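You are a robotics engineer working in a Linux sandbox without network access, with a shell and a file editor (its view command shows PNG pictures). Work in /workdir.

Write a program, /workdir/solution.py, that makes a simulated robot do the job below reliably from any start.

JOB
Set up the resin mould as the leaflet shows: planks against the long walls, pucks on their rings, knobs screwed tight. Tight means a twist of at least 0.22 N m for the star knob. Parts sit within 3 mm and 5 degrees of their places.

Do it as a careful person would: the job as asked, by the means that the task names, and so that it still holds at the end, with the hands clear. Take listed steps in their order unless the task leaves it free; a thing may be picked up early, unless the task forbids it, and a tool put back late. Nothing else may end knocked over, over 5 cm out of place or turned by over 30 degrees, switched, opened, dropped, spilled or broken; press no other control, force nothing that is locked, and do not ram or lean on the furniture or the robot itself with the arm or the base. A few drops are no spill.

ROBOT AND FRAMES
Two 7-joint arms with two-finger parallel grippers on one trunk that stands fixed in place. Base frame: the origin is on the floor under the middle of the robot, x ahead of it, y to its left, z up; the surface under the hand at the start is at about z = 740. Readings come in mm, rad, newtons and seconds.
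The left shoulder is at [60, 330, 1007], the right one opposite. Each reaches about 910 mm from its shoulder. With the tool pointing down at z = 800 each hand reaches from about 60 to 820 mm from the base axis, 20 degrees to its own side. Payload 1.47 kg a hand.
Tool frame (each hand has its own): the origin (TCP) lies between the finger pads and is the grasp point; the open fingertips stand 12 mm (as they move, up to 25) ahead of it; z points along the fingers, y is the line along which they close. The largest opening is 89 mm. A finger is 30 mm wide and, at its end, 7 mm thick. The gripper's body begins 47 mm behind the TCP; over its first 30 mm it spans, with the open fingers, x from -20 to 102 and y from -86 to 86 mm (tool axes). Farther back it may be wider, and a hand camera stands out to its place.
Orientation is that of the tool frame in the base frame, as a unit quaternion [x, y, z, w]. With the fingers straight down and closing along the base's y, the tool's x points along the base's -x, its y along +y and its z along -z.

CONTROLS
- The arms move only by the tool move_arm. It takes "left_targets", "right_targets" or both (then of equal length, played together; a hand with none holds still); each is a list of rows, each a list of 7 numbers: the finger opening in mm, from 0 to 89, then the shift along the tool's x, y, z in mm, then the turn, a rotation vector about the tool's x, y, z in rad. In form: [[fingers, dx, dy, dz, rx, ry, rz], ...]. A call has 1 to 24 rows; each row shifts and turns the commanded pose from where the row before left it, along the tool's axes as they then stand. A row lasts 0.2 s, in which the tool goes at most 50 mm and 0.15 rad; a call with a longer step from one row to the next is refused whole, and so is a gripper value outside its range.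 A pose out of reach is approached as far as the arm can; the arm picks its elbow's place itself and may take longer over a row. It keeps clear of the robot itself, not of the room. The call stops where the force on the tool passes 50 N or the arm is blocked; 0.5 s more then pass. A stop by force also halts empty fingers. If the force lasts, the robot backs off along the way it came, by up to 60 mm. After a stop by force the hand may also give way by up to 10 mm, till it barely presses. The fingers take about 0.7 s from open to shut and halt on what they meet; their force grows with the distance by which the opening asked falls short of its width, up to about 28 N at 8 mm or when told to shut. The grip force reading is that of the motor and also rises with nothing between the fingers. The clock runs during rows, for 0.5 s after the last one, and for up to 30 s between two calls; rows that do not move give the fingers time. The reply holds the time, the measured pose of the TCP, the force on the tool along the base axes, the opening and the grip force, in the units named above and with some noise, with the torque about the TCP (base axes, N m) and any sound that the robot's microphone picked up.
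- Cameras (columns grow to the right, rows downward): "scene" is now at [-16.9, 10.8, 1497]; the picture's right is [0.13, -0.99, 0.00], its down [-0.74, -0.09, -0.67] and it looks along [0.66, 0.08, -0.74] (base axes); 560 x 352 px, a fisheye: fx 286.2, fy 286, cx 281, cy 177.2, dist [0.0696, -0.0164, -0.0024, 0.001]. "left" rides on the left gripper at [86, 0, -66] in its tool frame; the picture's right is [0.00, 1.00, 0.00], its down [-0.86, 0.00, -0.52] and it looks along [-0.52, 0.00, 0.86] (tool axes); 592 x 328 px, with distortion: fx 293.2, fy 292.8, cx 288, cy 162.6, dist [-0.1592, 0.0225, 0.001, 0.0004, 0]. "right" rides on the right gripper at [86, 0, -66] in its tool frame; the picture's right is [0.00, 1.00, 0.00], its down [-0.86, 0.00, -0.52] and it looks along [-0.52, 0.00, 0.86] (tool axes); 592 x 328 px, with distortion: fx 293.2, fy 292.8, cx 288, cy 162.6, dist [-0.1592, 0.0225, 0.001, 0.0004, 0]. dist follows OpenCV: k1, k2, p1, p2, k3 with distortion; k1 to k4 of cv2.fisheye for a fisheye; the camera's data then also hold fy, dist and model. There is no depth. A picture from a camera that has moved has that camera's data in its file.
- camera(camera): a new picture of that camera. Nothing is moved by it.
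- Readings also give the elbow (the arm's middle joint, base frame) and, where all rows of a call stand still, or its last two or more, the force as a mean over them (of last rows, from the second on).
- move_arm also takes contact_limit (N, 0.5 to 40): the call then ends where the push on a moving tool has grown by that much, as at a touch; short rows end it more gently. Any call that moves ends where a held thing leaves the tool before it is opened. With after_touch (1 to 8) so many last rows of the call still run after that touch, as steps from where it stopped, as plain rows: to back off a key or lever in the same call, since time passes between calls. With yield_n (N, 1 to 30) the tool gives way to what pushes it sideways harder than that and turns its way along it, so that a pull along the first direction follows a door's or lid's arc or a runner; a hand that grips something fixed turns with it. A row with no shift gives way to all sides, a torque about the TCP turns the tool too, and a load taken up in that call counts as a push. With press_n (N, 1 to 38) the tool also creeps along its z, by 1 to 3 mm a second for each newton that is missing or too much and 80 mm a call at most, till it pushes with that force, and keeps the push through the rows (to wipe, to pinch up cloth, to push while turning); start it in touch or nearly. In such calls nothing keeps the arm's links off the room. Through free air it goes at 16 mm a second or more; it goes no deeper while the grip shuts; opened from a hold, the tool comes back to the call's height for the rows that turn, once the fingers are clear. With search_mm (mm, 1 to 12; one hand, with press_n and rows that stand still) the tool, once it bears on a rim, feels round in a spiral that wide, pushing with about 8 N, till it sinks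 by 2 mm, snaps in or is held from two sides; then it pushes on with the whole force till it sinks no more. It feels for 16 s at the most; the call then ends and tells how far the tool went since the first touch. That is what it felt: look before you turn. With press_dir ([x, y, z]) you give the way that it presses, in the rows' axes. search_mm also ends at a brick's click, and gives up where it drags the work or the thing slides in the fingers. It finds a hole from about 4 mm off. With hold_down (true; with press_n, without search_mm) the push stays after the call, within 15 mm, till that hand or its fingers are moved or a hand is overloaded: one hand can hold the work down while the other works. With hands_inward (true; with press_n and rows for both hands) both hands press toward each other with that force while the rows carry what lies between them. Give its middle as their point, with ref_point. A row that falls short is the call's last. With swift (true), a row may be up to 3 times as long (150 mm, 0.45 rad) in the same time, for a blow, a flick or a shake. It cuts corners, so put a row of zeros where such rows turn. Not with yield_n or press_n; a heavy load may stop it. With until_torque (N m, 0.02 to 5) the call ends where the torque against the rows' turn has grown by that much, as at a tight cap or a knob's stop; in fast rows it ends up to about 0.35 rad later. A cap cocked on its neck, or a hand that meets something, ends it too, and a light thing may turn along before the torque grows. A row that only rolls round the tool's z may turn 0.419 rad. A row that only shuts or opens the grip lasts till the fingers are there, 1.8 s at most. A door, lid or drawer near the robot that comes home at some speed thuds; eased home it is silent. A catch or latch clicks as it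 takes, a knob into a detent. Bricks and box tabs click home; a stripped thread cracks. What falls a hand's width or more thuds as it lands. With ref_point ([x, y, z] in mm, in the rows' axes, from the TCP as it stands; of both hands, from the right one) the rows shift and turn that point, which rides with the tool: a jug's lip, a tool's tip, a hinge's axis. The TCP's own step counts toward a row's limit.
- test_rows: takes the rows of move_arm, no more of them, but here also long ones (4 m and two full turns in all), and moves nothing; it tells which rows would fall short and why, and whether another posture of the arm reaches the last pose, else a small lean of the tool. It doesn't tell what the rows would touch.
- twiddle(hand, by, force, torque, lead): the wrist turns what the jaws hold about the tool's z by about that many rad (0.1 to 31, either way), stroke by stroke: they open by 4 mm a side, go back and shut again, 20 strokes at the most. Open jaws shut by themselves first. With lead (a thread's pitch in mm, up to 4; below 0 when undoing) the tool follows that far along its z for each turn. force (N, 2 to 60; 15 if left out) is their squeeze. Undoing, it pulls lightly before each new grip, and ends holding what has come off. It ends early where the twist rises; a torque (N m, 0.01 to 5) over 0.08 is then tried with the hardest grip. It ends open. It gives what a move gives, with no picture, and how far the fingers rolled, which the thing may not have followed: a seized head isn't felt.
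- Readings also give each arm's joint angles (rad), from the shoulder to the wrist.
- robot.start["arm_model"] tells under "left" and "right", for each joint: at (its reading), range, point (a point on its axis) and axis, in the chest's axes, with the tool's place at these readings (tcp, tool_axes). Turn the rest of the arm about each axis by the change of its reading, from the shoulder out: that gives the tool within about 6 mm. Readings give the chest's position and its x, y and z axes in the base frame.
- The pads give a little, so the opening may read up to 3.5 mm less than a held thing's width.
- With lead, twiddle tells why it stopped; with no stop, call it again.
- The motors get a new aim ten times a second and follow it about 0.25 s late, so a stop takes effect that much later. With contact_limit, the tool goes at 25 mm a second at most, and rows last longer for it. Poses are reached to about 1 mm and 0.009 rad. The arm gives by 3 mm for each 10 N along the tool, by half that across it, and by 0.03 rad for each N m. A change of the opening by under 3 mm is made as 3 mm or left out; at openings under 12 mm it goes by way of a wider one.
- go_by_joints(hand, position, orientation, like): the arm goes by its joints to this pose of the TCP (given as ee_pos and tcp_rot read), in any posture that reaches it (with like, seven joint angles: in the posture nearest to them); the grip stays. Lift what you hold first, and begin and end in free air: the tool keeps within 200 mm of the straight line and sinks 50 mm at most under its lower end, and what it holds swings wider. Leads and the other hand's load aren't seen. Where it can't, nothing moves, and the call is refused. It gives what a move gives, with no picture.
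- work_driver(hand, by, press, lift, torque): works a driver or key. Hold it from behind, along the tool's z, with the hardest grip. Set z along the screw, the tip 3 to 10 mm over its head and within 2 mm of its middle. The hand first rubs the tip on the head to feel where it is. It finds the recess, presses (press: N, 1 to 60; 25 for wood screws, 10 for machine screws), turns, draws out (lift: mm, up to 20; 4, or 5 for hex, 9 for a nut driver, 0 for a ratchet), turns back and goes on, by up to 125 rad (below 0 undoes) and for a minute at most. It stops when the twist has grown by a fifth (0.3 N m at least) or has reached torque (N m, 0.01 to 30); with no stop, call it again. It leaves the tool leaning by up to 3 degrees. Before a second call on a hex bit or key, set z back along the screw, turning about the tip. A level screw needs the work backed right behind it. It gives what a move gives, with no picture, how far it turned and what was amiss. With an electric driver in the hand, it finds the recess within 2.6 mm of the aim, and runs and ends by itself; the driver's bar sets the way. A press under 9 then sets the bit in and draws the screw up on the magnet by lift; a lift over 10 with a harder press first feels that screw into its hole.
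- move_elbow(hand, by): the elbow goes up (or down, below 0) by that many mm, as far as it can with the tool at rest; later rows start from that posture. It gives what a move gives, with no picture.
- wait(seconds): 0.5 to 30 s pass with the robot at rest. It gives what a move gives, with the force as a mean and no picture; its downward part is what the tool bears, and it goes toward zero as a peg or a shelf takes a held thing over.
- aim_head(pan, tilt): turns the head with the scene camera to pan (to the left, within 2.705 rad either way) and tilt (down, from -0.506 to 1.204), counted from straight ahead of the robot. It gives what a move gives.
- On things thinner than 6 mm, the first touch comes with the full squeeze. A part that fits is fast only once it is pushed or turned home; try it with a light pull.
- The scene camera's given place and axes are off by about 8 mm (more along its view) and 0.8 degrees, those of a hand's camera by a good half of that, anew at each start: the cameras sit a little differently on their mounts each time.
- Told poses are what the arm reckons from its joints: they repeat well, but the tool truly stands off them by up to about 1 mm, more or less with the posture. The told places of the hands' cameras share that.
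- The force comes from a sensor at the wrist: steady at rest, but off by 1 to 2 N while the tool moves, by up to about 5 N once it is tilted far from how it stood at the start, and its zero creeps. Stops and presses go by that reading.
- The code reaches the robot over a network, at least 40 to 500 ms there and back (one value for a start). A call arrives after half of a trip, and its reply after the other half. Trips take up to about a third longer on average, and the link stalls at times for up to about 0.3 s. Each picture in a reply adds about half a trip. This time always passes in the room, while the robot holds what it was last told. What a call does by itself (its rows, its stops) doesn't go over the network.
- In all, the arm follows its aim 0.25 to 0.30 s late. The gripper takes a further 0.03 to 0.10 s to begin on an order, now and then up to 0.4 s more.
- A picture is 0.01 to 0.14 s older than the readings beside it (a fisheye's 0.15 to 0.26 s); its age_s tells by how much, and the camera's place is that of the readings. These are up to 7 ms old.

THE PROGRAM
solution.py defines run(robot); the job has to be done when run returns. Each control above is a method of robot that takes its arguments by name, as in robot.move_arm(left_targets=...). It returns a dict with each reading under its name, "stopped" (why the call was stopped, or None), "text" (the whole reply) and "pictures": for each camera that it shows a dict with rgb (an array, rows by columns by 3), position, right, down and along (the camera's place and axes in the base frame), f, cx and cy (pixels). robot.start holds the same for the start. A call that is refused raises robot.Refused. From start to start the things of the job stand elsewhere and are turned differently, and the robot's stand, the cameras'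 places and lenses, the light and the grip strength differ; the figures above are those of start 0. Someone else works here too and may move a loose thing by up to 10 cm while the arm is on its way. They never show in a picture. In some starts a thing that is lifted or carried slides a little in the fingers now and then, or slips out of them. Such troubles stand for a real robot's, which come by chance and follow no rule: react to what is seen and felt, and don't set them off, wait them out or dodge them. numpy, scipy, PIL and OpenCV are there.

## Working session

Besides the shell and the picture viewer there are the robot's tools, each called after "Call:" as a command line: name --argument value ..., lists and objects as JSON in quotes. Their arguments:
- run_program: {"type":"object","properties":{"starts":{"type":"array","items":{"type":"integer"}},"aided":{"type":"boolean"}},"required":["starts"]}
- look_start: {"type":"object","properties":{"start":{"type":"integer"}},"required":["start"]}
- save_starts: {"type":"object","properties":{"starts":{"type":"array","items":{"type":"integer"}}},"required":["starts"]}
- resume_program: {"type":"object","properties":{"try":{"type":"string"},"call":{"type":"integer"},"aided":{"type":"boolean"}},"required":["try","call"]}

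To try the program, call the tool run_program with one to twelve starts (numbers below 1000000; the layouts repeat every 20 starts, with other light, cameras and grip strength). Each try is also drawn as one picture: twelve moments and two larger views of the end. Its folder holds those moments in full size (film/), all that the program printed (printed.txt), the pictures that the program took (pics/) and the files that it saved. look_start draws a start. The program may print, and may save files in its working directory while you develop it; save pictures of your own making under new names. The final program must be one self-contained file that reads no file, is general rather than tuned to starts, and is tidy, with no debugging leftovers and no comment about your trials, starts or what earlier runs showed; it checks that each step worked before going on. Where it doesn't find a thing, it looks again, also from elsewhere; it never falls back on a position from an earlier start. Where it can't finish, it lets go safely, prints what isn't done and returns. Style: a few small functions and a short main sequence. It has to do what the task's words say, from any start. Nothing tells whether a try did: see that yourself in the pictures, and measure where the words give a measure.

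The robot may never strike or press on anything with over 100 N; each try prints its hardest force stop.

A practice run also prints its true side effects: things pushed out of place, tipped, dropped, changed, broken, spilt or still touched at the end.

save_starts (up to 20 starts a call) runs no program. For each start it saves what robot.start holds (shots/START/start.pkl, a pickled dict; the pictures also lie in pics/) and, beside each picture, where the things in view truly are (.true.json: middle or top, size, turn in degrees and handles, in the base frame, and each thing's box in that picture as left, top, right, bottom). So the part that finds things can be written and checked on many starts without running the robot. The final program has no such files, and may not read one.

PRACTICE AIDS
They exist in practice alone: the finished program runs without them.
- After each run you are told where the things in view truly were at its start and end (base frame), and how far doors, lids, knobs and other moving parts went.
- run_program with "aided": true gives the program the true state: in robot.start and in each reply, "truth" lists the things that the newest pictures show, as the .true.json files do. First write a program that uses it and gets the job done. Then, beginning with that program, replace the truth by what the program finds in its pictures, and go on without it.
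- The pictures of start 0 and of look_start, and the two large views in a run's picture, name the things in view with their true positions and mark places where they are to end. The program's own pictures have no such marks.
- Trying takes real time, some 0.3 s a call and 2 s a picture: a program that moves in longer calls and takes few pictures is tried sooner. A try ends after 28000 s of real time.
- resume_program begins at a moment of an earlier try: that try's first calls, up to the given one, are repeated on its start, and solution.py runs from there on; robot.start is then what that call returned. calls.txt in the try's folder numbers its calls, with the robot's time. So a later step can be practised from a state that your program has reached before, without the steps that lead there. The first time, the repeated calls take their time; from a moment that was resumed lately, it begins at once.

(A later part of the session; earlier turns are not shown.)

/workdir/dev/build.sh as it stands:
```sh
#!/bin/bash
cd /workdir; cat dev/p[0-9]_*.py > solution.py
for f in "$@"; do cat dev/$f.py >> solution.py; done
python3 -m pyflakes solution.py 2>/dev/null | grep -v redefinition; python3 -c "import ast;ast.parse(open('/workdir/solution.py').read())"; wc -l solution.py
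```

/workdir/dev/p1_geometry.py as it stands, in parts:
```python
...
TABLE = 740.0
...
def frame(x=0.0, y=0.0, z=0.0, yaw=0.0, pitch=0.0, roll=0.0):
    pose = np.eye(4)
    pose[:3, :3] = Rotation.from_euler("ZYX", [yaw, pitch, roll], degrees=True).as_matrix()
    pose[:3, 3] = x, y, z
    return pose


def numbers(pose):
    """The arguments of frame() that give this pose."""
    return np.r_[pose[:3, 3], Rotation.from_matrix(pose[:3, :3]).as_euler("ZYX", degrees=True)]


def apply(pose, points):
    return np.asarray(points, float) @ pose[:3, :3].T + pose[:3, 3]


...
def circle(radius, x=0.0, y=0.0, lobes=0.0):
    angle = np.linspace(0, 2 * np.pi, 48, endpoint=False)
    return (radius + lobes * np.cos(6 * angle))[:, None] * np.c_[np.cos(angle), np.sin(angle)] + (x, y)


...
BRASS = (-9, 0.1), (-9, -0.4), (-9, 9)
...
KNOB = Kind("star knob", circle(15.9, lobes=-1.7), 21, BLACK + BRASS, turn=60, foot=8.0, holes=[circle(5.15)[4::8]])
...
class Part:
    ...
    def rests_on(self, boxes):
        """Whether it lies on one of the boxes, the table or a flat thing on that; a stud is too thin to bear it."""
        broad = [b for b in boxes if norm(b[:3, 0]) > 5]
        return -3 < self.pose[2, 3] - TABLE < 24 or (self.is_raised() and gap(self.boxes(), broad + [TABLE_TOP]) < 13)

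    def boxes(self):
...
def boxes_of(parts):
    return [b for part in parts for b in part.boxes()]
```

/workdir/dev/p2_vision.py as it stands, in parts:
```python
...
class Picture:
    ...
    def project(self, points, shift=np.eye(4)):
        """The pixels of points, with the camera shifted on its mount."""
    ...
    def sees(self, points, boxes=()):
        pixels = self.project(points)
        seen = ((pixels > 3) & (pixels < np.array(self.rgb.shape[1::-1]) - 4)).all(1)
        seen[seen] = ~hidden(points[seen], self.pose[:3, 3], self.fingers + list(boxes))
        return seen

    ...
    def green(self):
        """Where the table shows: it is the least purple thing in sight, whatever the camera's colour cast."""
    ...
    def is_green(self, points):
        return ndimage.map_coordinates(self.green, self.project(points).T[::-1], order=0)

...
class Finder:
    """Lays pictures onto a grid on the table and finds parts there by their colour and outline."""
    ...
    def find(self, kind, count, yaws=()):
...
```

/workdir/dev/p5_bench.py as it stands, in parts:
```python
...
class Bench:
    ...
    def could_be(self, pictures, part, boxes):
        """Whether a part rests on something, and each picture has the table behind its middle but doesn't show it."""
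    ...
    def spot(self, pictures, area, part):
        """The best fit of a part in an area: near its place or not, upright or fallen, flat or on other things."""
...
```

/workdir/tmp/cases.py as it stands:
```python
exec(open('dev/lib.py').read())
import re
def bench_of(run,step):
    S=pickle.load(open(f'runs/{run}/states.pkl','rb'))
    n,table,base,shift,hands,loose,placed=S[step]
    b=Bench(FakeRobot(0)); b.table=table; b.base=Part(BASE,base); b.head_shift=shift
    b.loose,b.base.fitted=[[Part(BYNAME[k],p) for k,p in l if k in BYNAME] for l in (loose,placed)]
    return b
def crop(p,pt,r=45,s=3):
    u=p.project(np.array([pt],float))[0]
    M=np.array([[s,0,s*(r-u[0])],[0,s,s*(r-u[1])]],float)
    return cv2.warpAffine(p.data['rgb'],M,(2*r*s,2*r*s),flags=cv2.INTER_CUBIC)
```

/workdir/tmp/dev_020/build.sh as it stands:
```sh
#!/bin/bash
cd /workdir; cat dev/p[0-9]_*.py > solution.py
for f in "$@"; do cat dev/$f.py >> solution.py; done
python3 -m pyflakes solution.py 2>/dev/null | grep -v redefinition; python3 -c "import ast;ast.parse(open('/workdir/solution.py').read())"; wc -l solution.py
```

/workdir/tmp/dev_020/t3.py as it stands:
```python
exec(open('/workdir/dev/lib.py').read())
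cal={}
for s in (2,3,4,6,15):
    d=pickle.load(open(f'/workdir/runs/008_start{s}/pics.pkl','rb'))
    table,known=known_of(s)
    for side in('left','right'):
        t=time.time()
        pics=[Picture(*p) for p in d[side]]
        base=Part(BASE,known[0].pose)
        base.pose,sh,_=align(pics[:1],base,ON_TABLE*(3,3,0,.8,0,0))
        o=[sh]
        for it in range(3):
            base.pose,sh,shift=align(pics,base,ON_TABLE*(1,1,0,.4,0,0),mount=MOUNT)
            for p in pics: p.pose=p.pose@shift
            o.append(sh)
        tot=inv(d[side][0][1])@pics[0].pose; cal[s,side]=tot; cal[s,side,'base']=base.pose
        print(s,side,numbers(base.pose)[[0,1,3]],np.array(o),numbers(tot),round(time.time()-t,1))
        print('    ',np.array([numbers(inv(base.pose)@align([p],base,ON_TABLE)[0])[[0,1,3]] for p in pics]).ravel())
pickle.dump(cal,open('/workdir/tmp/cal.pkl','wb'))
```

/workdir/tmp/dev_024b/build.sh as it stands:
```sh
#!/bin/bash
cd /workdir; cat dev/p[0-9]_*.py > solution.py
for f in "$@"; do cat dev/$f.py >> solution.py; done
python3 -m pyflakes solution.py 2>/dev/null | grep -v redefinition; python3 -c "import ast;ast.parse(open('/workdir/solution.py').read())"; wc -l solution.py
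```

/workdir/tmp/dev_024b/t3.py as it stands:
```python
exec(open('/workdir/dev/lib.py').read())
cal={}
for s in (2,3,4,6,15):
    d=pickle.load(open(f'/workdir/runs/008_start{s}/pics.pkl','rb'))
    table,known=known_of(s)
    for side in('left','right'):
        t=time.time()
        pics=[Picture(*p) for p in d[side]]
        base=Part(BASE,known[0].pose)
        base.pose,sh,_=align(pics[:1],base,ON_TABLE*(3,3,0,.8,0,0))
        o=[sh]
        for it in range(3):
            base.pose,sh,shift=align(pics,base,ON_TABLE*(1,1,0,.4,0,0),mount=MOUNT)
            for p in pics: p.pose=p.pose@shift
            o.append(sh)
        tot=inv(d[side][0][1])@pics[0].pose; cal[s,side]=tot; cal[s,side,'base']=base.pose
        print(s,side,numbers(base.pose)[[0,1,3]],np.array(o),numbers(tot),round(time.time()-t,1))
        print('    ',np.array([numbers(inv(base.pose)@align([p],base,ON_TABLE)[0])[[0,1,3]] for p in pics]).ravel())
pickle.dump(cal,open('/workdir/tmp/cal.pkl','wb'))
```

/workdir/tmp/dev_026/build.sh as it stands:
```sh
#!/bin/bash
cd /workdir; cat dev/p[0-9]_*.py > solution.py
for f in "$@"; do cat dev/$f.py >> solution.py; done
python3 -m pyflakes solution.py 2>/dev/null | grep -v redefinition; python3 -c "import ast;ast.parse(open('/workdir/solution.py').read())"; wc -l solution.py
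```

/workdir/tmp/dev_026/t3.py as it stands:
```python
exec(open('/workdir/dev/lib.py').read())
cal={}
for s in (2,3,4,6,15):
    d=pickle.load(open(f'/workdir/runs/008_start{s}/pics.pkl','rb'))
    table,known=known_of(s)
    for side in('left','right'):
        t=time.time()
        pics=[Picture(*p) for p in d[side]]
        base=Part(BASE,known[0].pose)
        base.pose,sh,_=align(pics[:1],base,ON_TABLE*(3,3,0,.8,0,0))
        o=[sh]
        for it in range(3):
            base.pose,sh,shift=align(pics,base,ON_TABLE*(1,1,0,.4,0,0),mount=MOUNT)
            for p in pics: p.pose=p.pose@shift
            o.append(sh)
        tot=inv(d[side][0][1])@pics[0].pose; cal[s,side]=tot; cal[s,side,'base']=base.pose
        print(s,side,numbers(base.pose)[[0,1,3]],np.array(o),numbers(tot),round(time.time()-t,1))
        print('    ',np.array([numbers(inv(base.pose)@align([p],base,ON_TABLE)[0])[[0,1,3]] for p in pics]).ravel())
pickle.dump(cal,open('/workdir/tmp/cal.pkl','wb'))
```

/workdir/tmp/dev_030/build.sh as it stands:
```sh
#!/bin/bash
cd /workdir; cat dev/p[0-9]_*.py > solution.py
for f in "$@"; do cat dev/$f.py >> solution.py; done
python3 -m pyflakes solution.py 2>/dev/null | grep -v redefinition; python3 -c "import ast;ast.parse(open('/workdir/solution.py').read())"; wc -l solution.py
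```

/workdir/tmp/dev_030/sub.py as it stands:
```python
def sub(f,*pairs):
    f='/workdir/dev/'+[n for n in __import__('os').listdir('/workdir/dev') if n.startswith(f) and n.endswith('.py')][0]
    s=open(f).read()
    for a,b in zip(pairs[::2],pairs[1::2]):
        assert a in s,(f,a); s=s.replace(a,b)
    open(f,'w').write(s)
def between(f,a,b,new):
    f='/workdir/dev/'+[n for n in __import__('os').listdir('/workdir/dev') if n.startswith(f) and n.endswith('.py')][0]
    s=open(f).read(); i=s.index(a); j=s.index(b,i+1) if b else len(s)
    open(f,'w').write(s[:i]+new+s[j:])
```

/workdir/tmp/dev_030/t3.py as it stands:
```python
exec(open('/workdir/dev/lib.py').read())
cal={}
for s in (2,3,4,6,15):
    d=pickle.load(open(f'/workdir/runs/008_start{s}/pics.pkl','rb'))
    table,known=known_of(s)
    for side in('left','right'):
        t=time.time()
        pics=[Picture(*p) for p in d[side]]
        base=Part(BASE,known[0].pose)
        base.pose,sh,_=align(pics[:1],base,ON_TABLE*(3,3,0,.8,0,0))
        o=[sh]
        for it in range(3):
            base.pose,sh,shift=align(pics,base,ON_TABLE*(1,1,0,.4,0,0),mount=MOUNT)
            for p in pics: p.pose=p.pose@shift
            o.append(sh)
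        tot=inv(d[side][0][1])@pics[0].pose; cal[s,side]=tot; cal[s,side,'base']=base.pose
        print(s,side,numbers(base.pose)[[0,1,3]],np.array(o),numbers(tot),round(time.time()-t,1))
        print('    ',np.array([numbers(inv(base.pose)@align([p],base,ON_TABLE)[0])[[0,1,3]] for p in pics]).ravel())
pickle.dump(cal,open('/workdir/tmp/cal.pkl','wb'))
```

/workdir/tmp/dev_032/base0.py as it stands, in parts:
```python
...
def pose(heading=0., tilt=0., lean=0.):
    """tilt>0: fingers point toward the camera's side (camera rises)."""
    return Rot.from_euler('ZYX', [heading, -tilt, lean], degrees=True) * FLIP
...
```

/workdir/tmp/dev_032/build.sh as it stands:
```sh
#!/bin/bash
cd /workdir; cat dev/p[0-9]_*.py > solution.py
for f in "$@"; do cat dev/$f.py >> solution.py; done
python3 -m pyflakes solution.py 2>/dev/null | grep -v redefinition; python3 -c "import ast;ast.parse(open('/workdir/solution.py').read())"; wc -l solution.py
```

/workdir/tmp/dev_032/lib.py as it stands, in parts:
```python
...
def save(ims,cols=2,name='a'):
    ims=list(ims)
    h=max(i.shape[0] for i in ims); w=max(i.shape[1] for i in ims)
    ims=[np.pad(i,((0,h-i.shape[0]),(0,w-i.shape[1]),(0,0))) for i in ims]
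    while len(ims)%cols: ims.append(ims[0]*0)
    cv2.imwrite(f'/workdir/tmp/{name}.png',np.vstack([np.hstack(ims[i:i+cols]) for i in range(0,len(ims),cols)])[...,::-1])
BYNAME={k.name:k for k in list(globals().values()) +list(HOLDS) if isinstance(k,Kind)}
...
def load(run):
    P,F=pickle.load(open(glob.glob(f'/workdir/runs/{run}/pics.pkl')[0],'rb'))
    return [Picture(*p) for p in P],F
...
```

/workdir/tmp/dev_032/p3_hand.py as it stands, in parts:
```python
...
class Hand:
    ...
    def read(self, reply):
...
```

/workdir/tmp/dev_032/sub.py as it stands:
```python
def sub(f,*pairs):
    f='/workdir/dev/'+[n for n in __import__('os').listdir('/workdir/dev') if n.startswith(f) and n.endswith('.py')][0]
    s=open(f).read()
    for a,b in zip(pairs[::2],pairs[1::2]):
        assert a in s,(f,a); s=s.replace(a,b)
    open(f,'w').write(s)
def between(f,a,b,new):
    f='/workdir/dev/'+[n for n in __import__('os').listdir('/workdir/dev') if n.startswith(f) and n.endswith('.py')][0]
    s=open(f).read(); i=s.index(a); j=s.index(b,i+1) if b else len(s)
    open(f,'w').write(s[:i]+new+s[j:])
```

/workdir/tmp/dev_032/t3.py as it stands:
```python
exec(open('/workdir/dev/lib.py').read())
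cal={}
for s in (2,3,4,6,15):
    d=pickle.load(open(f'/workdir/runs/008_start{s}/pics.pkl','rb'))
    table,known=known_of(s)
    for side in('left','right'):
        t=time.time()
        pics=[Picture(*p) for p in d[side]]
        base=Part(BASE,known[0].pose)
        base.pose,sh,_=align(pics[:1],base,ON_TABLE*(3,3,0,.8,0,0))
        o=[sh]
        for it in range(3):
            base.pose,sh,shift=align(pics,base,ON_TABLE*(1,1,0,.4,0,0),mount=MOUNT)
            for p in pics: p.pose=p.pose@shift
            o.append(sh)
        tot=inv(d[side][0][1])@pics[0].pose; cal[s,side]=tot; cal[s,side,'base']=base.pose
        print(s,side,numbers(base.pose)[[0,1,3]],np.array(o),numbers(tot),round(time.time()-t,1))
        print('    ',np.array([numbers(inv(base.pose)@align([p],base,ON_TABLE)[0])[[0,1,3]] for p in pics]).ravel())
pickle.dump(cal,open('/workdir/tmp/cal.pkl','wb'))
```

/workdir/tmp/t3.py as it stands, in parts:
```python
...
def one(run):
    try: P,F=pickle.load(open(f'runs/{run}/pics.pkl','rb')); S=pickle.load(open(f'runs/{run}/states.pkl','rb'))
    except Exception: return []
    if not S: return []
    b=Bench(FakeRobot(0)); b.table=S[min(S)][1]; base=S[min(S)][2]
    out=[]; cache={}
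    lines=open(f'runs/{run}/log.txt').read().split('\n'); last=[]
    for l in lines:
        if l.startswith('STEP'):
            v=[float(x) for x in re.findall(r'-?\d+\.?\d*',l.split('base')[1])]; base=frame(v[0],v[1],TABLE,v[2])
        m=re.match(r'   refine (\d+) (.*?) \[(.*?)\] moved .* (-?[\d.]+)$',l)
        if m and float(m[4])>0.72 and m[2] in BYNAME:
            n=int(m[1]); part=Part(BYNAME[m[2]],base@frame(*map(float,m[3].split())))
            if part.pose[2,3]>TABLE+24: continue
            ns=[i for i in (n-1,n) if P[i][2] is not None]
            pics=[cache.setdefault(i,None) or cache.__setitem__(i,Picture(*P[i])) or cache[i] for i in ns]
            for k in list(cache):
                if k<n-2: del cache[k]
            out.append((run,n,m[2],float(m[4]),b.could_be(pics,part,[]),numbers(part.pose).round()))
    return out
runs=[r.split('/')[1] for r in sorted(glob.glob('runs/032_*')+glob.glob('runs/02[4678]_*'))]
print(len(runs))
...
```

```bash
cd /workdir; sed -i "s/if l.startswith('STEP'):/if l.startswith('STEP') and 'base' in l:/" tmp/t3.py; time timeout 560 python3 tmp/t3.py 2>&1 | cut -c1-900 | tail -40
```

```text
35
Counter({('star knob', True): 281, ('puck', True): 277, ('clamp bar', True): 178, ('long wall', True): 150, ('short wall', True): 117, ('pale plank', True): 101, ('dark plank', True): 58, ('tipped star knob', True): 51, ('bow tie', True): 41, ('star knob', False): 26, ('star knob on its side', True): 25, ('upturned star knob', True): 20, ('tipped star knob', False): 13, ('tilted star knob', False): 11, ('star knob on its side', False): 6, ('lying long wall', True): 5, ('puck on its side', True): 5, ('lying short wall', True): 3, ('tilted star knob', True): 3, ('short wall', False): 2, ('lying short wall', False): 1})
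('024_start22', 28, 'short wall', 0.99, False, array([ 595., -116.,  740.,   -6.,    0.,    0.]))
('024_start29', 27, 'lying short wall', 0.99, False, array([ 757., -387.,  740.,   96.,    0.,    0.]))
('024_start29', 29, 'short wall', 0.99, False, array([583., 256., 740.,  -6.,   0.,   0.]))
('026_start50', 187, 'star knob', 0.83, False, array([ 281., -135.,  754.,   34.,  -34.,  -22.]))
('026_start50', 193, 'star knob', 0.82, False, array([ 287., -139.,  758.,   49.,  -29.,  -29.]))
('026_start50', 193, 'star knob', 0.78, False, array([ 291., -104.,  762.,   80.,   -9.,  -40.]))
('026_start50', 201, 'star knob', 0.87, False, array([ 288., -141.,  760.,   58.,  -24.,  -33.]))
('026_start50', 207, 'star knob', 0.84, False, array([ 288., -141.,  759.,   48.,  -30.,  -29.]))
('026_start50', 215, 'star knob', 0.86, False, array([ 286., -143.,  757.,   56.,  -26.,  -32.]))
('026_start50', 221, 'star knob', 0.84, False, array([ 284., -146.,  756.,   56.,  -25.,  -33.]))
('026_start50', 227, 'star knob', 0.85, False, array([ 282., -134.,  754.,   30.,  -35.,  -19.]))
('026_start51', 112, 'star knob', 0.86, False, array([ 548., -260.,  740.,   64.,    0.,    0.]))
('026_start51', 179, 'tipped star knob', 0.73, False, array([ 276., -269.,  751., -174.,   -8.,    7.]))
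('026_start51', 179, 'tipped star knob', 0.74, False, array([ 291., -263.,  763.,  167.,   -7.,  -11.]))
('026_start51', 215, 'tipped star knob', 0.73, False, array([ 220., -287.,  731.,  178.,    6.,   -4.]))
('026_start51', 215, 'tipped star knob', 0.74, False, array([ 240., -319.,  760., -176.,    6.,    5.]))
('026_start55', 149, 'tipped star knob', 0.88, False, array([498.,  25., 740., -43.,   0.,   0.]))
('026_start58', 118, 'tipped star knob', 0.81, False, array([ 240.,   -2.,  749., -176.,    3.,    6.]))
('026_start58', 134, 'tipped star knob', 0.92, False, array([ 233.,  -31.,  742., -178.,    4.,    4.]))
('026_start58', 144, 'tipped star knob', 0.73, False, array([244.,  -1., 758., 179.,   4.,  -0.]))
('026_start58', 154, 'star knob', 0.83, False, array([235., -26., 740.,   8., -53.,  -7.]))
('026_start58', 154, 'tipped star knob', 0.92, False, array([ 234.,  -28.,  744., -179.,    4.,    2.]))
('026_start58', 164, 'star knob', 0.83, False, array([236., -29., 742.,   3., -53.,  -3.]))
('026_start58', 174, 'star knob', 0.78, False, array([232., -27., 735.,  20., -51., -17.]))
('026_start58', 174, 'tipped star knob', 0.91, False, array([ 233.,  -31.,  742., -177.,    4.,    4.]))
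('026_start58', 184, 'tipped star knob', 0.88, False, array([ 235.,  -31.,  745., -175.,    4.,    7.]))
('026_start58', 184, 'tipped star knob', 0.75, False, array([ 244.,   -0.,  758., -178.,    4.,    3.]))
('026_start58', 194, 'tipped star knob', 0.9, False, array([ 233.,  -29.,  744., -175.,    4.,    8.]))
('028_start60', 29, 'star knob', 0.92, False, array([352., 352., 740., 101.,   0.,   0.]))
('028_start60', 65, 'star knob on its side', 0.77, False, array([439., 303., 740., 174.,  -0.,   0.]))
('028_start60', 94, 'star knob', 0.84, False, array([248., -36., 753.,  85.,  -2., -96.]))
('028_start61', 112, 'star knob on its side', 0.73, False, array([379., -68., 758., -89.,   0.,   0.]))
('028_start62', 19, 'star knob', 0.95, False, array([ 568., -152.,  740.,   -1.,    0.,    0.]))
('028_start62', 31, 'star knob', 0.81, np.False_, array([ 470., -101.,  733.,   34.,    3.,   -2.]))
('028_start63', 89, 'star knob', 0.79, np.False_, array([431., -35., 732.,   9.,   3.,  -1.]))
('032_start160', 86, 'star knob', 0.9, False, array([ 261., -195.,  740.,    4.,    0.,    0.]))
('032_start168', 98, 'star knob', 0.9, False, array([ 426., -350.,  740.,   69.,    0.,    0.]))
real	0m11.738s
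user	0m20.650s
sys	0m2.212s
```

```bash
cd /workdir; cat > tmp/t2.py <<'E'
exec(open('tmp/cases.py').read())
ims=[]
for run,n,k,v in [('024_start22', 28, 'short wall', [ 595., -116.,  740.,   -6.]),('024_start29', 27, 'lying short wall',[ 757., -387.,  740.,   96.]),('032_start160', 86, 'star knob',[ 261., -195.,  740.,    4.]),('032_start168', 98, 'star knob',[ 426., -350.,  740.,   69.]),('026_start51', 112, 'star knob',[ 548., -260.,  740.,   64.]),('026_start55', 149, 'tipped star knob',[498.,  25., 740., -43.]),('028_start60', 29, 'star knob',[352., 352., 740., 101.]),('028_start62', 19, 'star knob', [ 568., -152.,  740.,   -1.])]:
    P=pickle.load(open(f'runs/{run}/pics.pkl','rb'))[0]
    part=Part(BYNAME[k],frame(*v)); m=part.boxes()[0][None,:3,3]
    for i in (n-1,n):
        p=Picture(*P[i]); print(run,i,p.is_green(m),p.sees(m),p.project(m).round())
        p.data=dict(p.data,rgb=np.where(p.green[...,None],p.data['rgb']*np.array([.5,1,.5]),p.data['rgb']).astype(np.uint8))
        im=crop(p,m[0],36,2); cv2.circle(im,(72,72),2,(255,0,255),-1); ims.append(im)
save(ims,8)
E
python3 tmp/t2.py
```

```text
024_start22 27 [ True] [ True] [[ 97. 234.]]
024_start22 28 [False] [ True] [[286. 157.]]
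024_start29 26 [ True] [ True] [[292. 211.]]
024_start29 27 [False] [ True] [[282. 119.]]
032_start160 85 [False] [ True] [[310.  71.]]
032_start160 86 [False] [ True] [[384.  70.]]
032_start168 97 [ True] [ True] [[353. 152.]]
032_start168 98 [False] [ True] [[283. 151.]]
026_start51 111 [False] [ True] [[366. 157.]]
026_start51 112 [False] [ True] [[297. 154.]]
026_start55 148 [False] [ True] [[356. 132.]]
026_start55 149 [False] [ True] [[290. 131.]]
028_start60 28 [False] [ True] [[356. 151.]]
028_start60 29 [False] [ True] [[283. 152.]]
028_start62 18 [ True] [ True] [[292.  95.]]
028_start62 19 [False] [False] [[284. 223.]]
```

View /workdir/tmp/a.png

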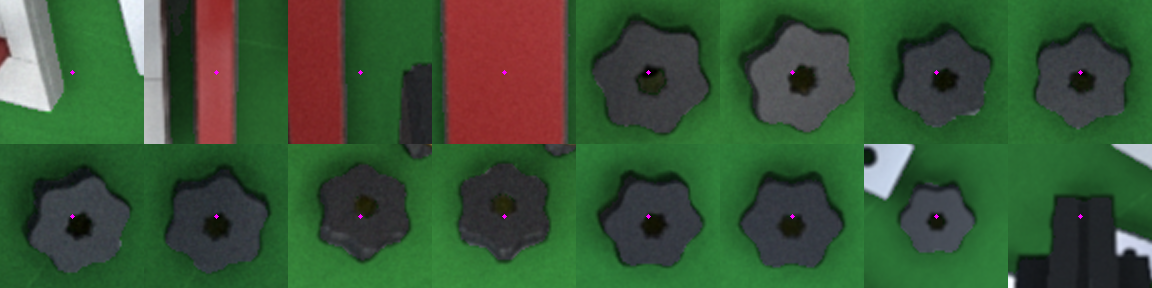

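```bash
cd /workdir; cat > tmp/t1.py <<'E'
exec(open('dev/sub.py').read())
between('p5',"    def could_be(","    def spot(",'''    def could_be(self, pictures, part, boxes):
        """Whether a part rests on something and hides a piece of the table in each picture."""
        core = apply(part.boxes()[0], list(product((-0.4, 0.4), repeat=3)))
        for picture in pictures:
            eye, middle = picture.pose[:3, 3], core.mean(0)
            x, y, _ = eye + (middle - eye) * (eye[2] - TABLE) / (eye[2] - middle[2])
            if cv2.pointPolygonTest(self.table, (x, y), False) < 0 or picture.is_green(core).mean() > 0.4:
                return False
        return part.rests_on(boxes)

''')
E
python3 tmp/t1.py; sed -i "s#glob.glob('runs/02\[4678\]_\*')#glob.glob('runs/02[4-9]_*')+glob.glob('runs/03[01]_*')#" tmp/t3.py; time timeout 560 python3 tmp/t3.py 2>&1 | cut -c1-900 | grep -v "026_start5[08]" | tail -40; grep -c . tmp/t3.py
```

```text
77
Counter({('star knob', True): 552, ('puck', True): 535, ('clamp bar', True): 350, ('long wall', True): 282, ('short wall', True): 243, ('pale plank', True): 200, ('dark plank', True): 112, ('bow tie', True): 107, ('tipped star knob', True): 47, ('star knob on its side', True): 28, ('star knob', False): 23, ('upturned star knob', True): 22, ('tipped star knob', False): 18, ('tilted star knob', False): 11, ('lying short wall', True): 8, ('lying long wall', True): 7, ('star knob on its side', False): 6, ('puck on its side', True): 5, ('tilted star knob', True): 3, ('short wall', False): 1, ('lying short wall', False): 1})
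('024_start22', 28, 'short wall', 0.99, False, array([ 595., -116.,  740.,   -6.,    0.,    0.]))
('024_start29', 27, 'lying short wall', 0.99, False, array([ 757., -387.,  740.,   96.,    0.,    0.]))
('026_start51', 179, 'tipped star knob', 0.73, False, array([ 276., -269.,  751., -174.,   -8.,    7.]))
('026_start51', 179, 'tipped star knob', 0.74, False, array([ 291., -263.,  763.,  167.,   -7.,  -11.]))
('026_start51', 215, 'tipped star knob', 0.73, False, array([ 220., -287.,  731.,  178.,    6.,   -4.]))
('026_start51', 215, 'tipped star knob', 0.74, False, array([ 240., -319.,  760., -176.,    6.,    5.]))
('028_start60', 65, 'star knob on its side', 0.77, False, array([439., 303., 740., 174.,  -0.,   0.]))
('028_start60', 83, 'star knob', 0.88, False, array([249., -26., 754.,  30., -49., -24.]))
('028_start60', 94, 'star knob', 0.84, False, array([248., -36., 753.,  85.,  -2., -96.]))
('028_start61', 112, 'star knob on its side', 0.73, False, array([379., -68., 758., -89.,   0.,   0.]))
('028_start62', 31, 'star knob', 0.81, np.False_, array([ 470., -101.,  733.,   34.,    3.,   -2.]))
('028_start63', 89, 'star knob', 0.79, np.False_, array([431., -35., 732.,   9.,   3.,  -1.]))
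('031_start102', 122, 'star knob', 0.75, np.False_, array([511., -56., 731.,  31.,   3.,  -6.]))
29
real	0m21.557s
user	0m37.592s
sys	0m3.654s
```

```bash
cd /workdir; cat > tmp/t3.py <<'E'
exec(open('tmp/cases.py').read())
from multiprocessing import Pool
def one(run):
    try: P,F=pickle.load(open(f'runs/{run}/pics.pkl','rb')); S=pickle.load(open(f'runs/{run}/states.pkl','rb'))
    except Exception: return []
    if 18 not in S: return []
    out=[]
    sc=[i for i,p in enumerate(P) if p[2] is None]
    for st,n in ((1,14),(max(S),sc[-1])):
        b=bench_of(run,st); p=Picture(*P[n])
        for h in b.hands: h.pose=frame(340, 520 * h.sign, 1000, 35 * h.sign); h.opening=50
        res=[]
        for hi in (-0.1,0.1):
            KNOB.colour=((0.15, 0.75), (-0.3, 0.3), (-9, hi))+BRASS
            f=Finder([p],b.table,[b.base]+[q for q in b.loose if q.kind is not KNOB],boxes_of(b.hands+[q for q in b.loose if q.kind is not KNOB]))
            r=f.find(KNOB,8)
            res.append([round(float(q.score),2) for q in r] if st==1 else [(*numbers(q.pose)[:2].round().tolist(),round(float(q.score),2)) for q in r])
        out.append((run,st,res))
    return out
runs=[r.split('/')[1] for r in sorted(glob.glob('runs/03[012]_*'))]
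with Pool(2) as pool: R=sum(pool.map(one,runs,1),[])
for r in R:
    if r[1]==1 or r[2][0] or r[2][1]: print(*r)
E
time timeout 560 python3 tmp/t3.py 2>&1 | cut -c1-200
```

```text
030_start64 1 [[0.75, 0.69, 0.66, 0.64], [0.75, 0.69, 0.66, 0.65]]
030_start78 1 [[0.87, 0.81, 0.8, 0.75], [0.87, 0.81, 0.8, 0.75]]
030_start79 1 [[0.75, 0.74, 0.7, 0.68, 0.54, 0.54, 0.53], [0.75, 0.75, 0.7, 0.68, 0.54, 0.54, 0.53]]
030_start80 1 [[0.9, 0.87, 0.79, 0.77], [0.9, 0.88, 0.79, 0.77, 0.61]]
030_start81 1 [[0.73, 0.69, 0.65, 0.65], [0.73, 0.69, 0.65, 0.65]]
030_start82 1 [[0.79, 0.64, 0.64, 0.6], [0.79, 0.64, 0.64, 0.6]]
030_start83 1 [[0.79, 0.71, 0.71, 0.6], [0.79, 0.71, 0.71, 0.6]]
030_start84 1 [[0.75, 0.65, 0.64, 0.58], [0.76, 0.65, 0.65, 0.58]]
030_start85 1 [[0.82, 0.8, 0.72, 0.71], [0.82, 0.82, 0.75, 0.71]]
030_start86 1 [[0.81, 0.8, 0.77, 0.55], [0.86, 0.8, 0.77, 0.55, 0.46]]
030_start87 1 [[0.81, 0.76, 0.7, 0.69, 0.52], [0.81, 0.76, 0.76, 0.7, 0.52]]
030_start88 1 [[0.73, 0.7, 0.68, 0.59, 0.49], [0.73, 0.71, 0.68, 0.59, 0.51]]
030_start88 21 [[(1072.0, 526.0, 0.52)], [(1072.0, 526.0, 0.53)]]
031_start101 1 [[0.81, 0.78, 0.73, 0.71], [0.81, 0.78, 0.73, 0.71]]
031_start102 1 [[0.61, 0.6, 0.58, 0.58, 0.46], [0.61, 0.6, 0.58, 0.58, 0.5]]
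031_start109 1 [[0.7, 0.62, 0.6, 0.6], [0.7, 0.62, 0.6, 0.6]]
031_start111 1 [[0.83, 0.78, 0.75, 0.72], [0.83, 0.79, 0.75, 0.73]]
031_start119 1 [[0.79, 0.78, 0.77, 0.73, 0.61, 0.62, 0.58], [0.79, 0.78, 0.78, 0.73, 0.58, 0.56, 0.53, 0.46]]
031_start121 1 [[0.76, 0.64, 0.63, 0.6], [0.76, 0.66, 0.63, 0.6]]
031_start122 1 [[0.63, 0.54, 0.53, 0.5], [0.63, 0.54, 0.53, 0.5]]
031_start131 1 [[0.67, 0.65, 0.62, 0.6], [0.7, 0.65, 0.62, 0.6]]
031_start131 21 [[], [(1144.0, 501.0, 0.45)]]
031_start82 1 [[0.79, 0.74, 0.68, 0.64], [0.79, 0.74, 0.68, 0.64]]
032_start142 1 [[0.74, 0.69, 0.68, 0.52], [0.74, 0.69, 0.68, 0.52]]
032_start160 1 [[0.9, 0.89, 0.86, 0.86], [0.9, 0.89, 0.86, 0.86, 0.6]]
032_start162 1 [[0.66, 0.57, 0.54, 0.52], [0.66, 0.57, 0.54, 0.52]]
032_start163 1 [[0.68, 0.65, 0.62, 0.53], [0.68, 0.65, 0.62, 0.53]]
032_start164 1 [[0.77, 0.7, 0.69, 0.63], [0.77, 0.7, 0.69, 0.63]]
032_start165 1 [[0.81, 0.77, 0.73, 0.71], [0.81, 0.77, 0.73, 0.71]]
032_start167 1 [[0.95, 0.84, 0.84, 0.67, 0.56], [0.95, 0.87, 0.84, 0.84, 0.56]]
032_start168 1 [[0.75, 0.74, 0.68, 0.63], [0.75, 0.75, 0.68, 0.63]]
032_start170 1 [[0.8, 0.75, 0.73, 0.68], [0.8, 0.75, 0.73, 0.68]]
032_start172 1 [[0.82, 0.77, 0.75, 0.58], [0.87, 0.82, 0.81, 0.77, 0.58]]
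032_start173 1 [[0.65, 0.61, 0.61, 0.57], [0.65, 0.61, 0.61, 0.57]]
real	1m43.503s
user	3m20.571s
sys	0m3.700s
```

```bash
cd /workdir; dev/build.sh dbg; awk '/star knob slipped out/{f=1} f' runs/032_start172/log.txt | grep -v "^   refine.* 0\.[0-6][0-9]*$" | grep -v "^   refine.* -0\.[0-9]*$" | cut -c1-190 | head -75
```

```text
1659 solution.py
TROUBLE the star knob slipped out
DO recover
  673 l 1 [-217.1  642.9  259.7   40.9   -0.3    0. ] err [0. 0. 0. 0. 0. 0.] F [ 0.  -0.1 -0.2] T [-1. -1. -2.] w 51.9  
  675 r 1 [-153.2 -266.6  137.  -143.7  -19.4   -0. ] err [-0.2  0.2  0.2 -0.   0.   0. ] F [-1.   0.5  0. ] T [ -7. -15.   9.] w 0.0  
  676 r 16 [-111.4 -391.8  260.   -29.2   -0.     0. ] err [ 1.  -0.1  0.1  0.2  0.1  0.1] F [ 0.2 -0.1 -0.4] T [1. 2. 4.] w 0.0  
TRUE star knob [377.0, -412.0, 750.0] -112.0 tilt 180 rel [ -86. -281.   10.]
TRUE flat wax tin [633.0, 741.0, 750.0] -96.0 tilt 0 rel [ 52. 893.  10.]
   base 102 [-0.9  0.2 -0. ] 0.86 0.86 True
DO search
  679 r 10 [-170.3 -356.   209.8  -99.    -0.     0. ] err [ 0.4  0.6  0.5  0.1 -0.3  0.2] F [-0.3  0.1  0.1] T [-3. -6.  5.] w 0.0  
  682 r 24 [-146.4 -186.5  209.8   81.     0.    -0. ] err [-0.7 -0.2  0.2 -0.1 -0.  -0.2] F [-0.4 -0.2  0.2] T [ 1. -8.  4.] w 0.0  
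   refine 104 upturned star knob [ -84.2 -280.    -0.    74.5] moved [ 1.4 -4.8 53.6] 0.86
STEP 17 star knob [-105.  -68.] call 684 base [ 489.8 -141.3   -5.9]
  685 r 15 [-110.2 -392.   260.   -29.1   -0.     0. ] err [-0.3 -0.4 -0.4 -0.   0.2  0.3] F [-0.2  0.2  0.3] T [-5. -5.  3.] w 0.0  
  way right cost 3.6 grasp [ 0.   0.  30.6  0.   0.   0. ] goal [-105.  -68.   69.   20.    0.    0.] slack 22 54 44 True
  688 r 7 [ -70.5 -328.9  127.6   20.9   -0.    -0. ] err [-0.5 -0.1 -0.6  0.4  0.  -0.2] F [-0.7  0.   0. ] T [ -1. -12.   4.] w 44.1  
  691 r 2 [ -88.4 -282.2  127.6   20.9   -0.    -0. ] err [ 0.1 -0.4 -0.6  0.1  0.5 -0.1] F [-0.3  0.4 -0.5] T [-6. -6.  5.] w 44.1  
   refine 107 upturned star knob [ -84.4 -279.7   -0.    13. ] moved [-2.6  0.7  7.1] 0.79
  way right cost 6.0 grasp [13.5  0.  30.7  0.  35.   0. ] goal [-135.4 -355.4   18.4   45.   -85.     0. ] slack 111 36 44 True
  694 r 5 [ -71.3 -276.7  127.7   13.    35.    -0. ] err [ 0.5  0.5  0.5 -0.1 -0.4 -0.1] F [-0.6  0.1  0.3] T [ -1. -16.   7.] w 44.1  
  695 r 2 [ -71.3 -276.7   62.7   13.    35.    -0. ] err [ 0.   0.   0.2 -0.   0.1  0.1] F [-0.4 -0.2  0.2] T [  5. -12.   5.] w 44.1  
  696 r 7 [ -71.3 -276.7   30.7   13.    35.    -0. ] err [-0.3 -0.2  0.1 -0.  -0.   0.1] F [-0.3  0.3  0.1] T [ -3. -11.  10.] w 44.1  
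  697 r 1 [ -71.6 -276.9   30.8   13.    35.     0.1] err [-0.4  0.1  0.1  0.   0.   0. ] F [-0.4  0.4  0.6] T [ -2. -11.   8.] w 32.0  
  698 r 5 [ -72.  -276.8  127.9   13.    35.    -0. ] err [ 0.3  0.1 -0.  -0.  -0.   0.1] F [-0.5  0.2 -0.1] T [ -3. -13.  10.] w 32.0  
DO roll_upright
  699 r 13 [-156.4 -376.4  172.4   45.   -50.    -0. ] err [-0.  -0.  -0.6 -0.2 -0.   0.3] F [ 0.   0.6 -0.5] T [-4.  1. -3.] w 32.0  
  700 r 6 [-156.4 -376.4   53.8   45.   -50.     0. ] err [ 0.  -0.8 -0.   0.3  0.2 -0.1] F [ 0.2  0.5 -0.6] T [-2.  1. -1.] w 32.0  
  701 r 10 [-156.4 -376.4   29.8   45.   -50.     0. ] err [ 0.1  1.2  4.1  0.3  0.2 -0.1] F [0.1 0.2 0.4] T [ 2. -5. -1.] w 32.0 stopped in row 10 (right  
  702 r 1 [-156.3 -375.2   33.9   45.3  -49.8   -0.1] err [ 0.  -1.3  0.1 -0.5 -0.  -0.1] F [-0.2  0.4 -0.4] T [ 0. -4. -2.] w 38.2  
  703 r 7 [-156.4 -376.4  172.4   45.   -50.     0. ] err [-0.6 -0.3 -0.  -0.2 -0.   0.3] F [ 0.   0.3 -0.4] T [ 1. -3.  0.] w 38.2  
  way right cost 3.1 grasp [ -3.4   0.   32.8   0.  -10.    0. ] goal [-105.  -68.   69.  100.    0.    0.] slack 41 48 44 True
  704 r 10 [ -90.8 -350.3  129.8  105.   -10.     0. ] err [ 0.6  0.4  0.1  0.3 -0.3 -0.3] F [-0.3  0.2  0.1] T [-3. -6.  4.] w 44.5  
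  707 r 2 [-139.1 -363.3  129.8  105.   -10.     0. ] err [-0.1  0.  -0.2 -0.1  0.6  0.1] F [-0.4  0.1  0. ] T [-2. -8.  4.] w 44.5  
   refine 109 star knob on its side [-148.  -353.3   -0.    44.2] moved [ 2.   2.1 53.3] 0.77
  way right cost 3.1 grasp [  3.7  -0.   36.5 180.  -10.    0. ] goal [-150.4 -240.     4.2  180.   -41.     0. ] slack 32 97 47.5 True
  711 r 33 [-145.4 -350.7  133.5 -135.8  -10.     0. ] err [ 0.3 -0.4  0.9 -0.   0.2  0.1] F [-0.4  0.   0.2] T [ -1. -10.   5.] w 47.2  
  712 r 2 [-145.4 -350.7   68.5 -135.8  -10.     0. ] err [-0.2  0.4 -0.2  0.1 -0.1 -0.2] F [ 0.   0.2 -0.2] T [-4. -4.  5.] w 47.2  
  713 r 7 [-145.4 -350.7   36.5 -135.8  -10.     0. ] err [ 0.7  0.8  0.1  0.1 -0.  -0.1] F [-0.3  0.1 -0.1] T [-3. -8.  6.] w 47.2  
  714 r 1 [-144.7 -350.    36.6 -135.7  -10.    -0.1] err [-0.1 -0.   0.2  0.   0.   0. ] F [-0.4  0.   0. ] T [ -1. -10.   6.] w 36.7  
  715 r 5 [-144.7 -350.1  133.8 -135.8  -10.     0. ] err [-0.6 -0.6 -0.  -0.4  0.2  0.1] F [-0.5  0.2 -0.5] T [ -4. -11.   6.] w 36.7  
DO roll_upright
  716 r 19 [-129.8 -240.   187.8   -0.    31.    -0. ] err [-0.7  0.5 -0.7 -0.   0.1  0.1] F [-0.6  0.1 -0.3] T [ -1. -13.   7.] w 36.7  
  717 r 7 [-129.8 -240.    55.1   -0.    31.    -0. ] err [ 1.  -0.9  0.3 -0.2  0.1 -0. ] F [-0.6  0.2 -0.1] T [ -1. -14.   8.] w 36.7  
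  718 r 10 [-129.8 -240.    31.1    0.    31.    -0. ] err [ 0.5  0.5  3.7  0.3  0.  -0. ] F [-0.4  0.   0.6] T [  0. -11.   7.] w 36.7 stopped in row 10 (right  
  719 r 1 [-129.4 -239.5   34.8    0.3   31.    -0. ] err [-0.1 -0.  -0.   0.   0.   0. ] F [-0.5  0.   0.3] T [  1. -13.   6.] w 43.3  
  720 r 8 [-129.8 -240.   187.8   -0.    31.    -0. ] err [-0.8 -0.3  1.1 -0.  -0.3  0. ] F [-0.5  0.  -0.2] T [ 0. -8.  6.] w 43.3  
  way right cost 4.5 grasp [ -7.5   0.   34.2   0.  -20.    0. ] goal [-105.  -68.   69.  -80.    0.    0.] slack 49 77 44 True
  721 r 18 [ -92.9 -258.5  131.2 -120.   -20.     0. ] err [-0.4  0.2 -1.   0.2 -0.2 -0.2] F [-0.6  0.3  0.4] T [ -4. -14.   9.] w 43.3  
  724 r 2 [-136.2 -233.5  131.2 -120.   -20.     0. ] err [ 0.2 -0.4 -0.7 -0.3  0.1  0.2] F [-0.5  0.   0. ] T [ -1. -11.   7.] w 43.3  
   refine 111 tipped star knob [-140.1 -239.5   -0.   179.7] moved [ 2.1  1.8 23.8] 0.88
  way left cost 10.8 grasp [ 13.   -0.   37.5 180.  -30.    0. ] goal [-210.7  -53.8    3.8  150.   -49.     0. ] slack 25 80 47.5 True
  727 r 13 [-110.2 -392.   260.   -29.1   -0.     0. ] err [ 0.6  0.6  0.1  0.2  0.1 -0. ] F [-0.2  0.2 -0.2] T [-4. -7.  4.] w 43.3  
  729 l 22 [-152.8 -189.4  134.5   -0.3  -30.    -0. ] err [ 0.9 -0.4  0.2  0.4  0.2 -0.2] F [ 0.2 -0.2  0.1] T [-1.  2.  0.] w 47.2  
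  732 l 2 [-153.1 -239.4  134.5   -0.3  -30.    -0. ] err [-0.1  0.3 -0.4 -0.4 -0.2  0.4] F [ 0.2 -0.1 -0.3] T [ 0. -1.  1.] w 47.2  
   refine 113 tipped star knob [-139.5 -239.8   -0.   180. ] moved [-0.5  0.4  0.3] 0.85
   refine 113 tipped star knob [-139.5 -239.9   -0.   179.7] moved [-1.2  1.8 83.8] 0.85
  way left cost 8.0 grasp [ 13.   -0.   37.5 180.  -30.    0. ] goal [-210.7  -53.8    3.8  150.   -49.     0. ] slack 24 80 47.5 True
  735 l 1 [-152.6 -239.8  134.5   -0.3  -30.    -0. ] err [-0.7 -0.5  0.3 -0.3 -0.1  0.3] F [ 0.2 -0.3 -0.1] T [3. 1. 2.] w 47.2  
  736 l 2 [-152.6 -239.8   69.5   -0.3  -30.    -0. ] err [ 0.3 -0.5  9.   0.3 -0.1 -0.4] F [ 0.1 -0.2 -0.3] T [ 0. -2.  1.] w 47.2  [ 1.   1.2  0.9  0.9 -1.4  1.3  1.7]
  737 l 9 [-152.6 -239.8   37.5   -0.3  -30.    -0. ] err [ 0.3 -0.1 41.5  0.3 -0.1 -0.4] F [ 0.1 -0.2  0. ] T [1. 0. 1.] w 47.2  
  738 l 1 [-152.2 -240.    79.    -0.1  -30.1   -0.4] err [0. 0. 0. 0. 0. 0.] F [ 0.1 -0.3  0. ] T [3. 0. 2.] w 0.0  
TROUBLE the fingers missed the tipped star knob
DO recover
  740 l 3 [-152.2 -240.   137.    -0.1  -30.1   -0.4] err [ 0.  -0.3 -0.3  0.   0.   0. ] F [ 0.3 -0.2 -0.4] T [1. 0. 1.] w 0.0  
  742 r 1 [-110.5 -391.7  259.5  -29.    -0.     0. ] err [0.1 0.  0.  0.  0.  0. ] F [-0.5  0.2  0. ] T [ -4. -10.   4.] w 43.3  
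  743 l 23 [-216.9  642.5  260.    40.9   -0.    -0. ] err [-0.3  0.9  1.9 -0.2  0.3  0.2] F [-0.5 -0.3 -0.5] T [  1. -10.   0.] w 0.0  
TRUE star knob [329.0, -366.0, 754.0] 85.0 tilt 49 rel [-137. -240.   14.]
   base 114 [-0.2  0.  -0. ] 0.86 0.86 True
STEP 17 star knob [-105.  -68.] call 746 base [ 489.6 -141.3   -5.9]
  way right cost 4.9 grasp [ -7.5   0.   34.2   0.  -20.    0. ] goal [-105.  -68.   69.  -80.    0.    0.] slack 44 77 44 True
  749 r 19 [ -88.1 -231.3  131.2  110.9  -20.    -0. ] err [ 0.3 -0.4  0.2  0.2 -0.2 -0.2] F [-0.8  0.   0. ] T [  0. -12.   0.] w 43.3  
  752 r 2 [-134.8 -249.2  131.2  110.9  -20.    -0. ] err [-0.2  0.7  0.4 -0.   0.2  0.1] F [-0.9  0.4 -0.2] T [ -3. -14.   1.] w 43.3  
   refine 117 tipped star knob [-139.6 -240.2   -0.  -178.9] moved [ -0.6  -1.5 -94.8] 0.89
  way left cost 11.4 grasp [ 13.   -0.   37.5 180.  -30.    0. ] goal [-210.7  -53.8    3.8  150.   -49.     0. ] slack 21 80 47.5 True
  755 r 19 [-109.9 -392.1  260.   -29.1   -0.     0. ] err [-0.  -0.9  0.1 -0.4 -0.2  0.2] F [-0.5  0.4 -0.1] T [ -8. -11.   3.] w 43.3  
```

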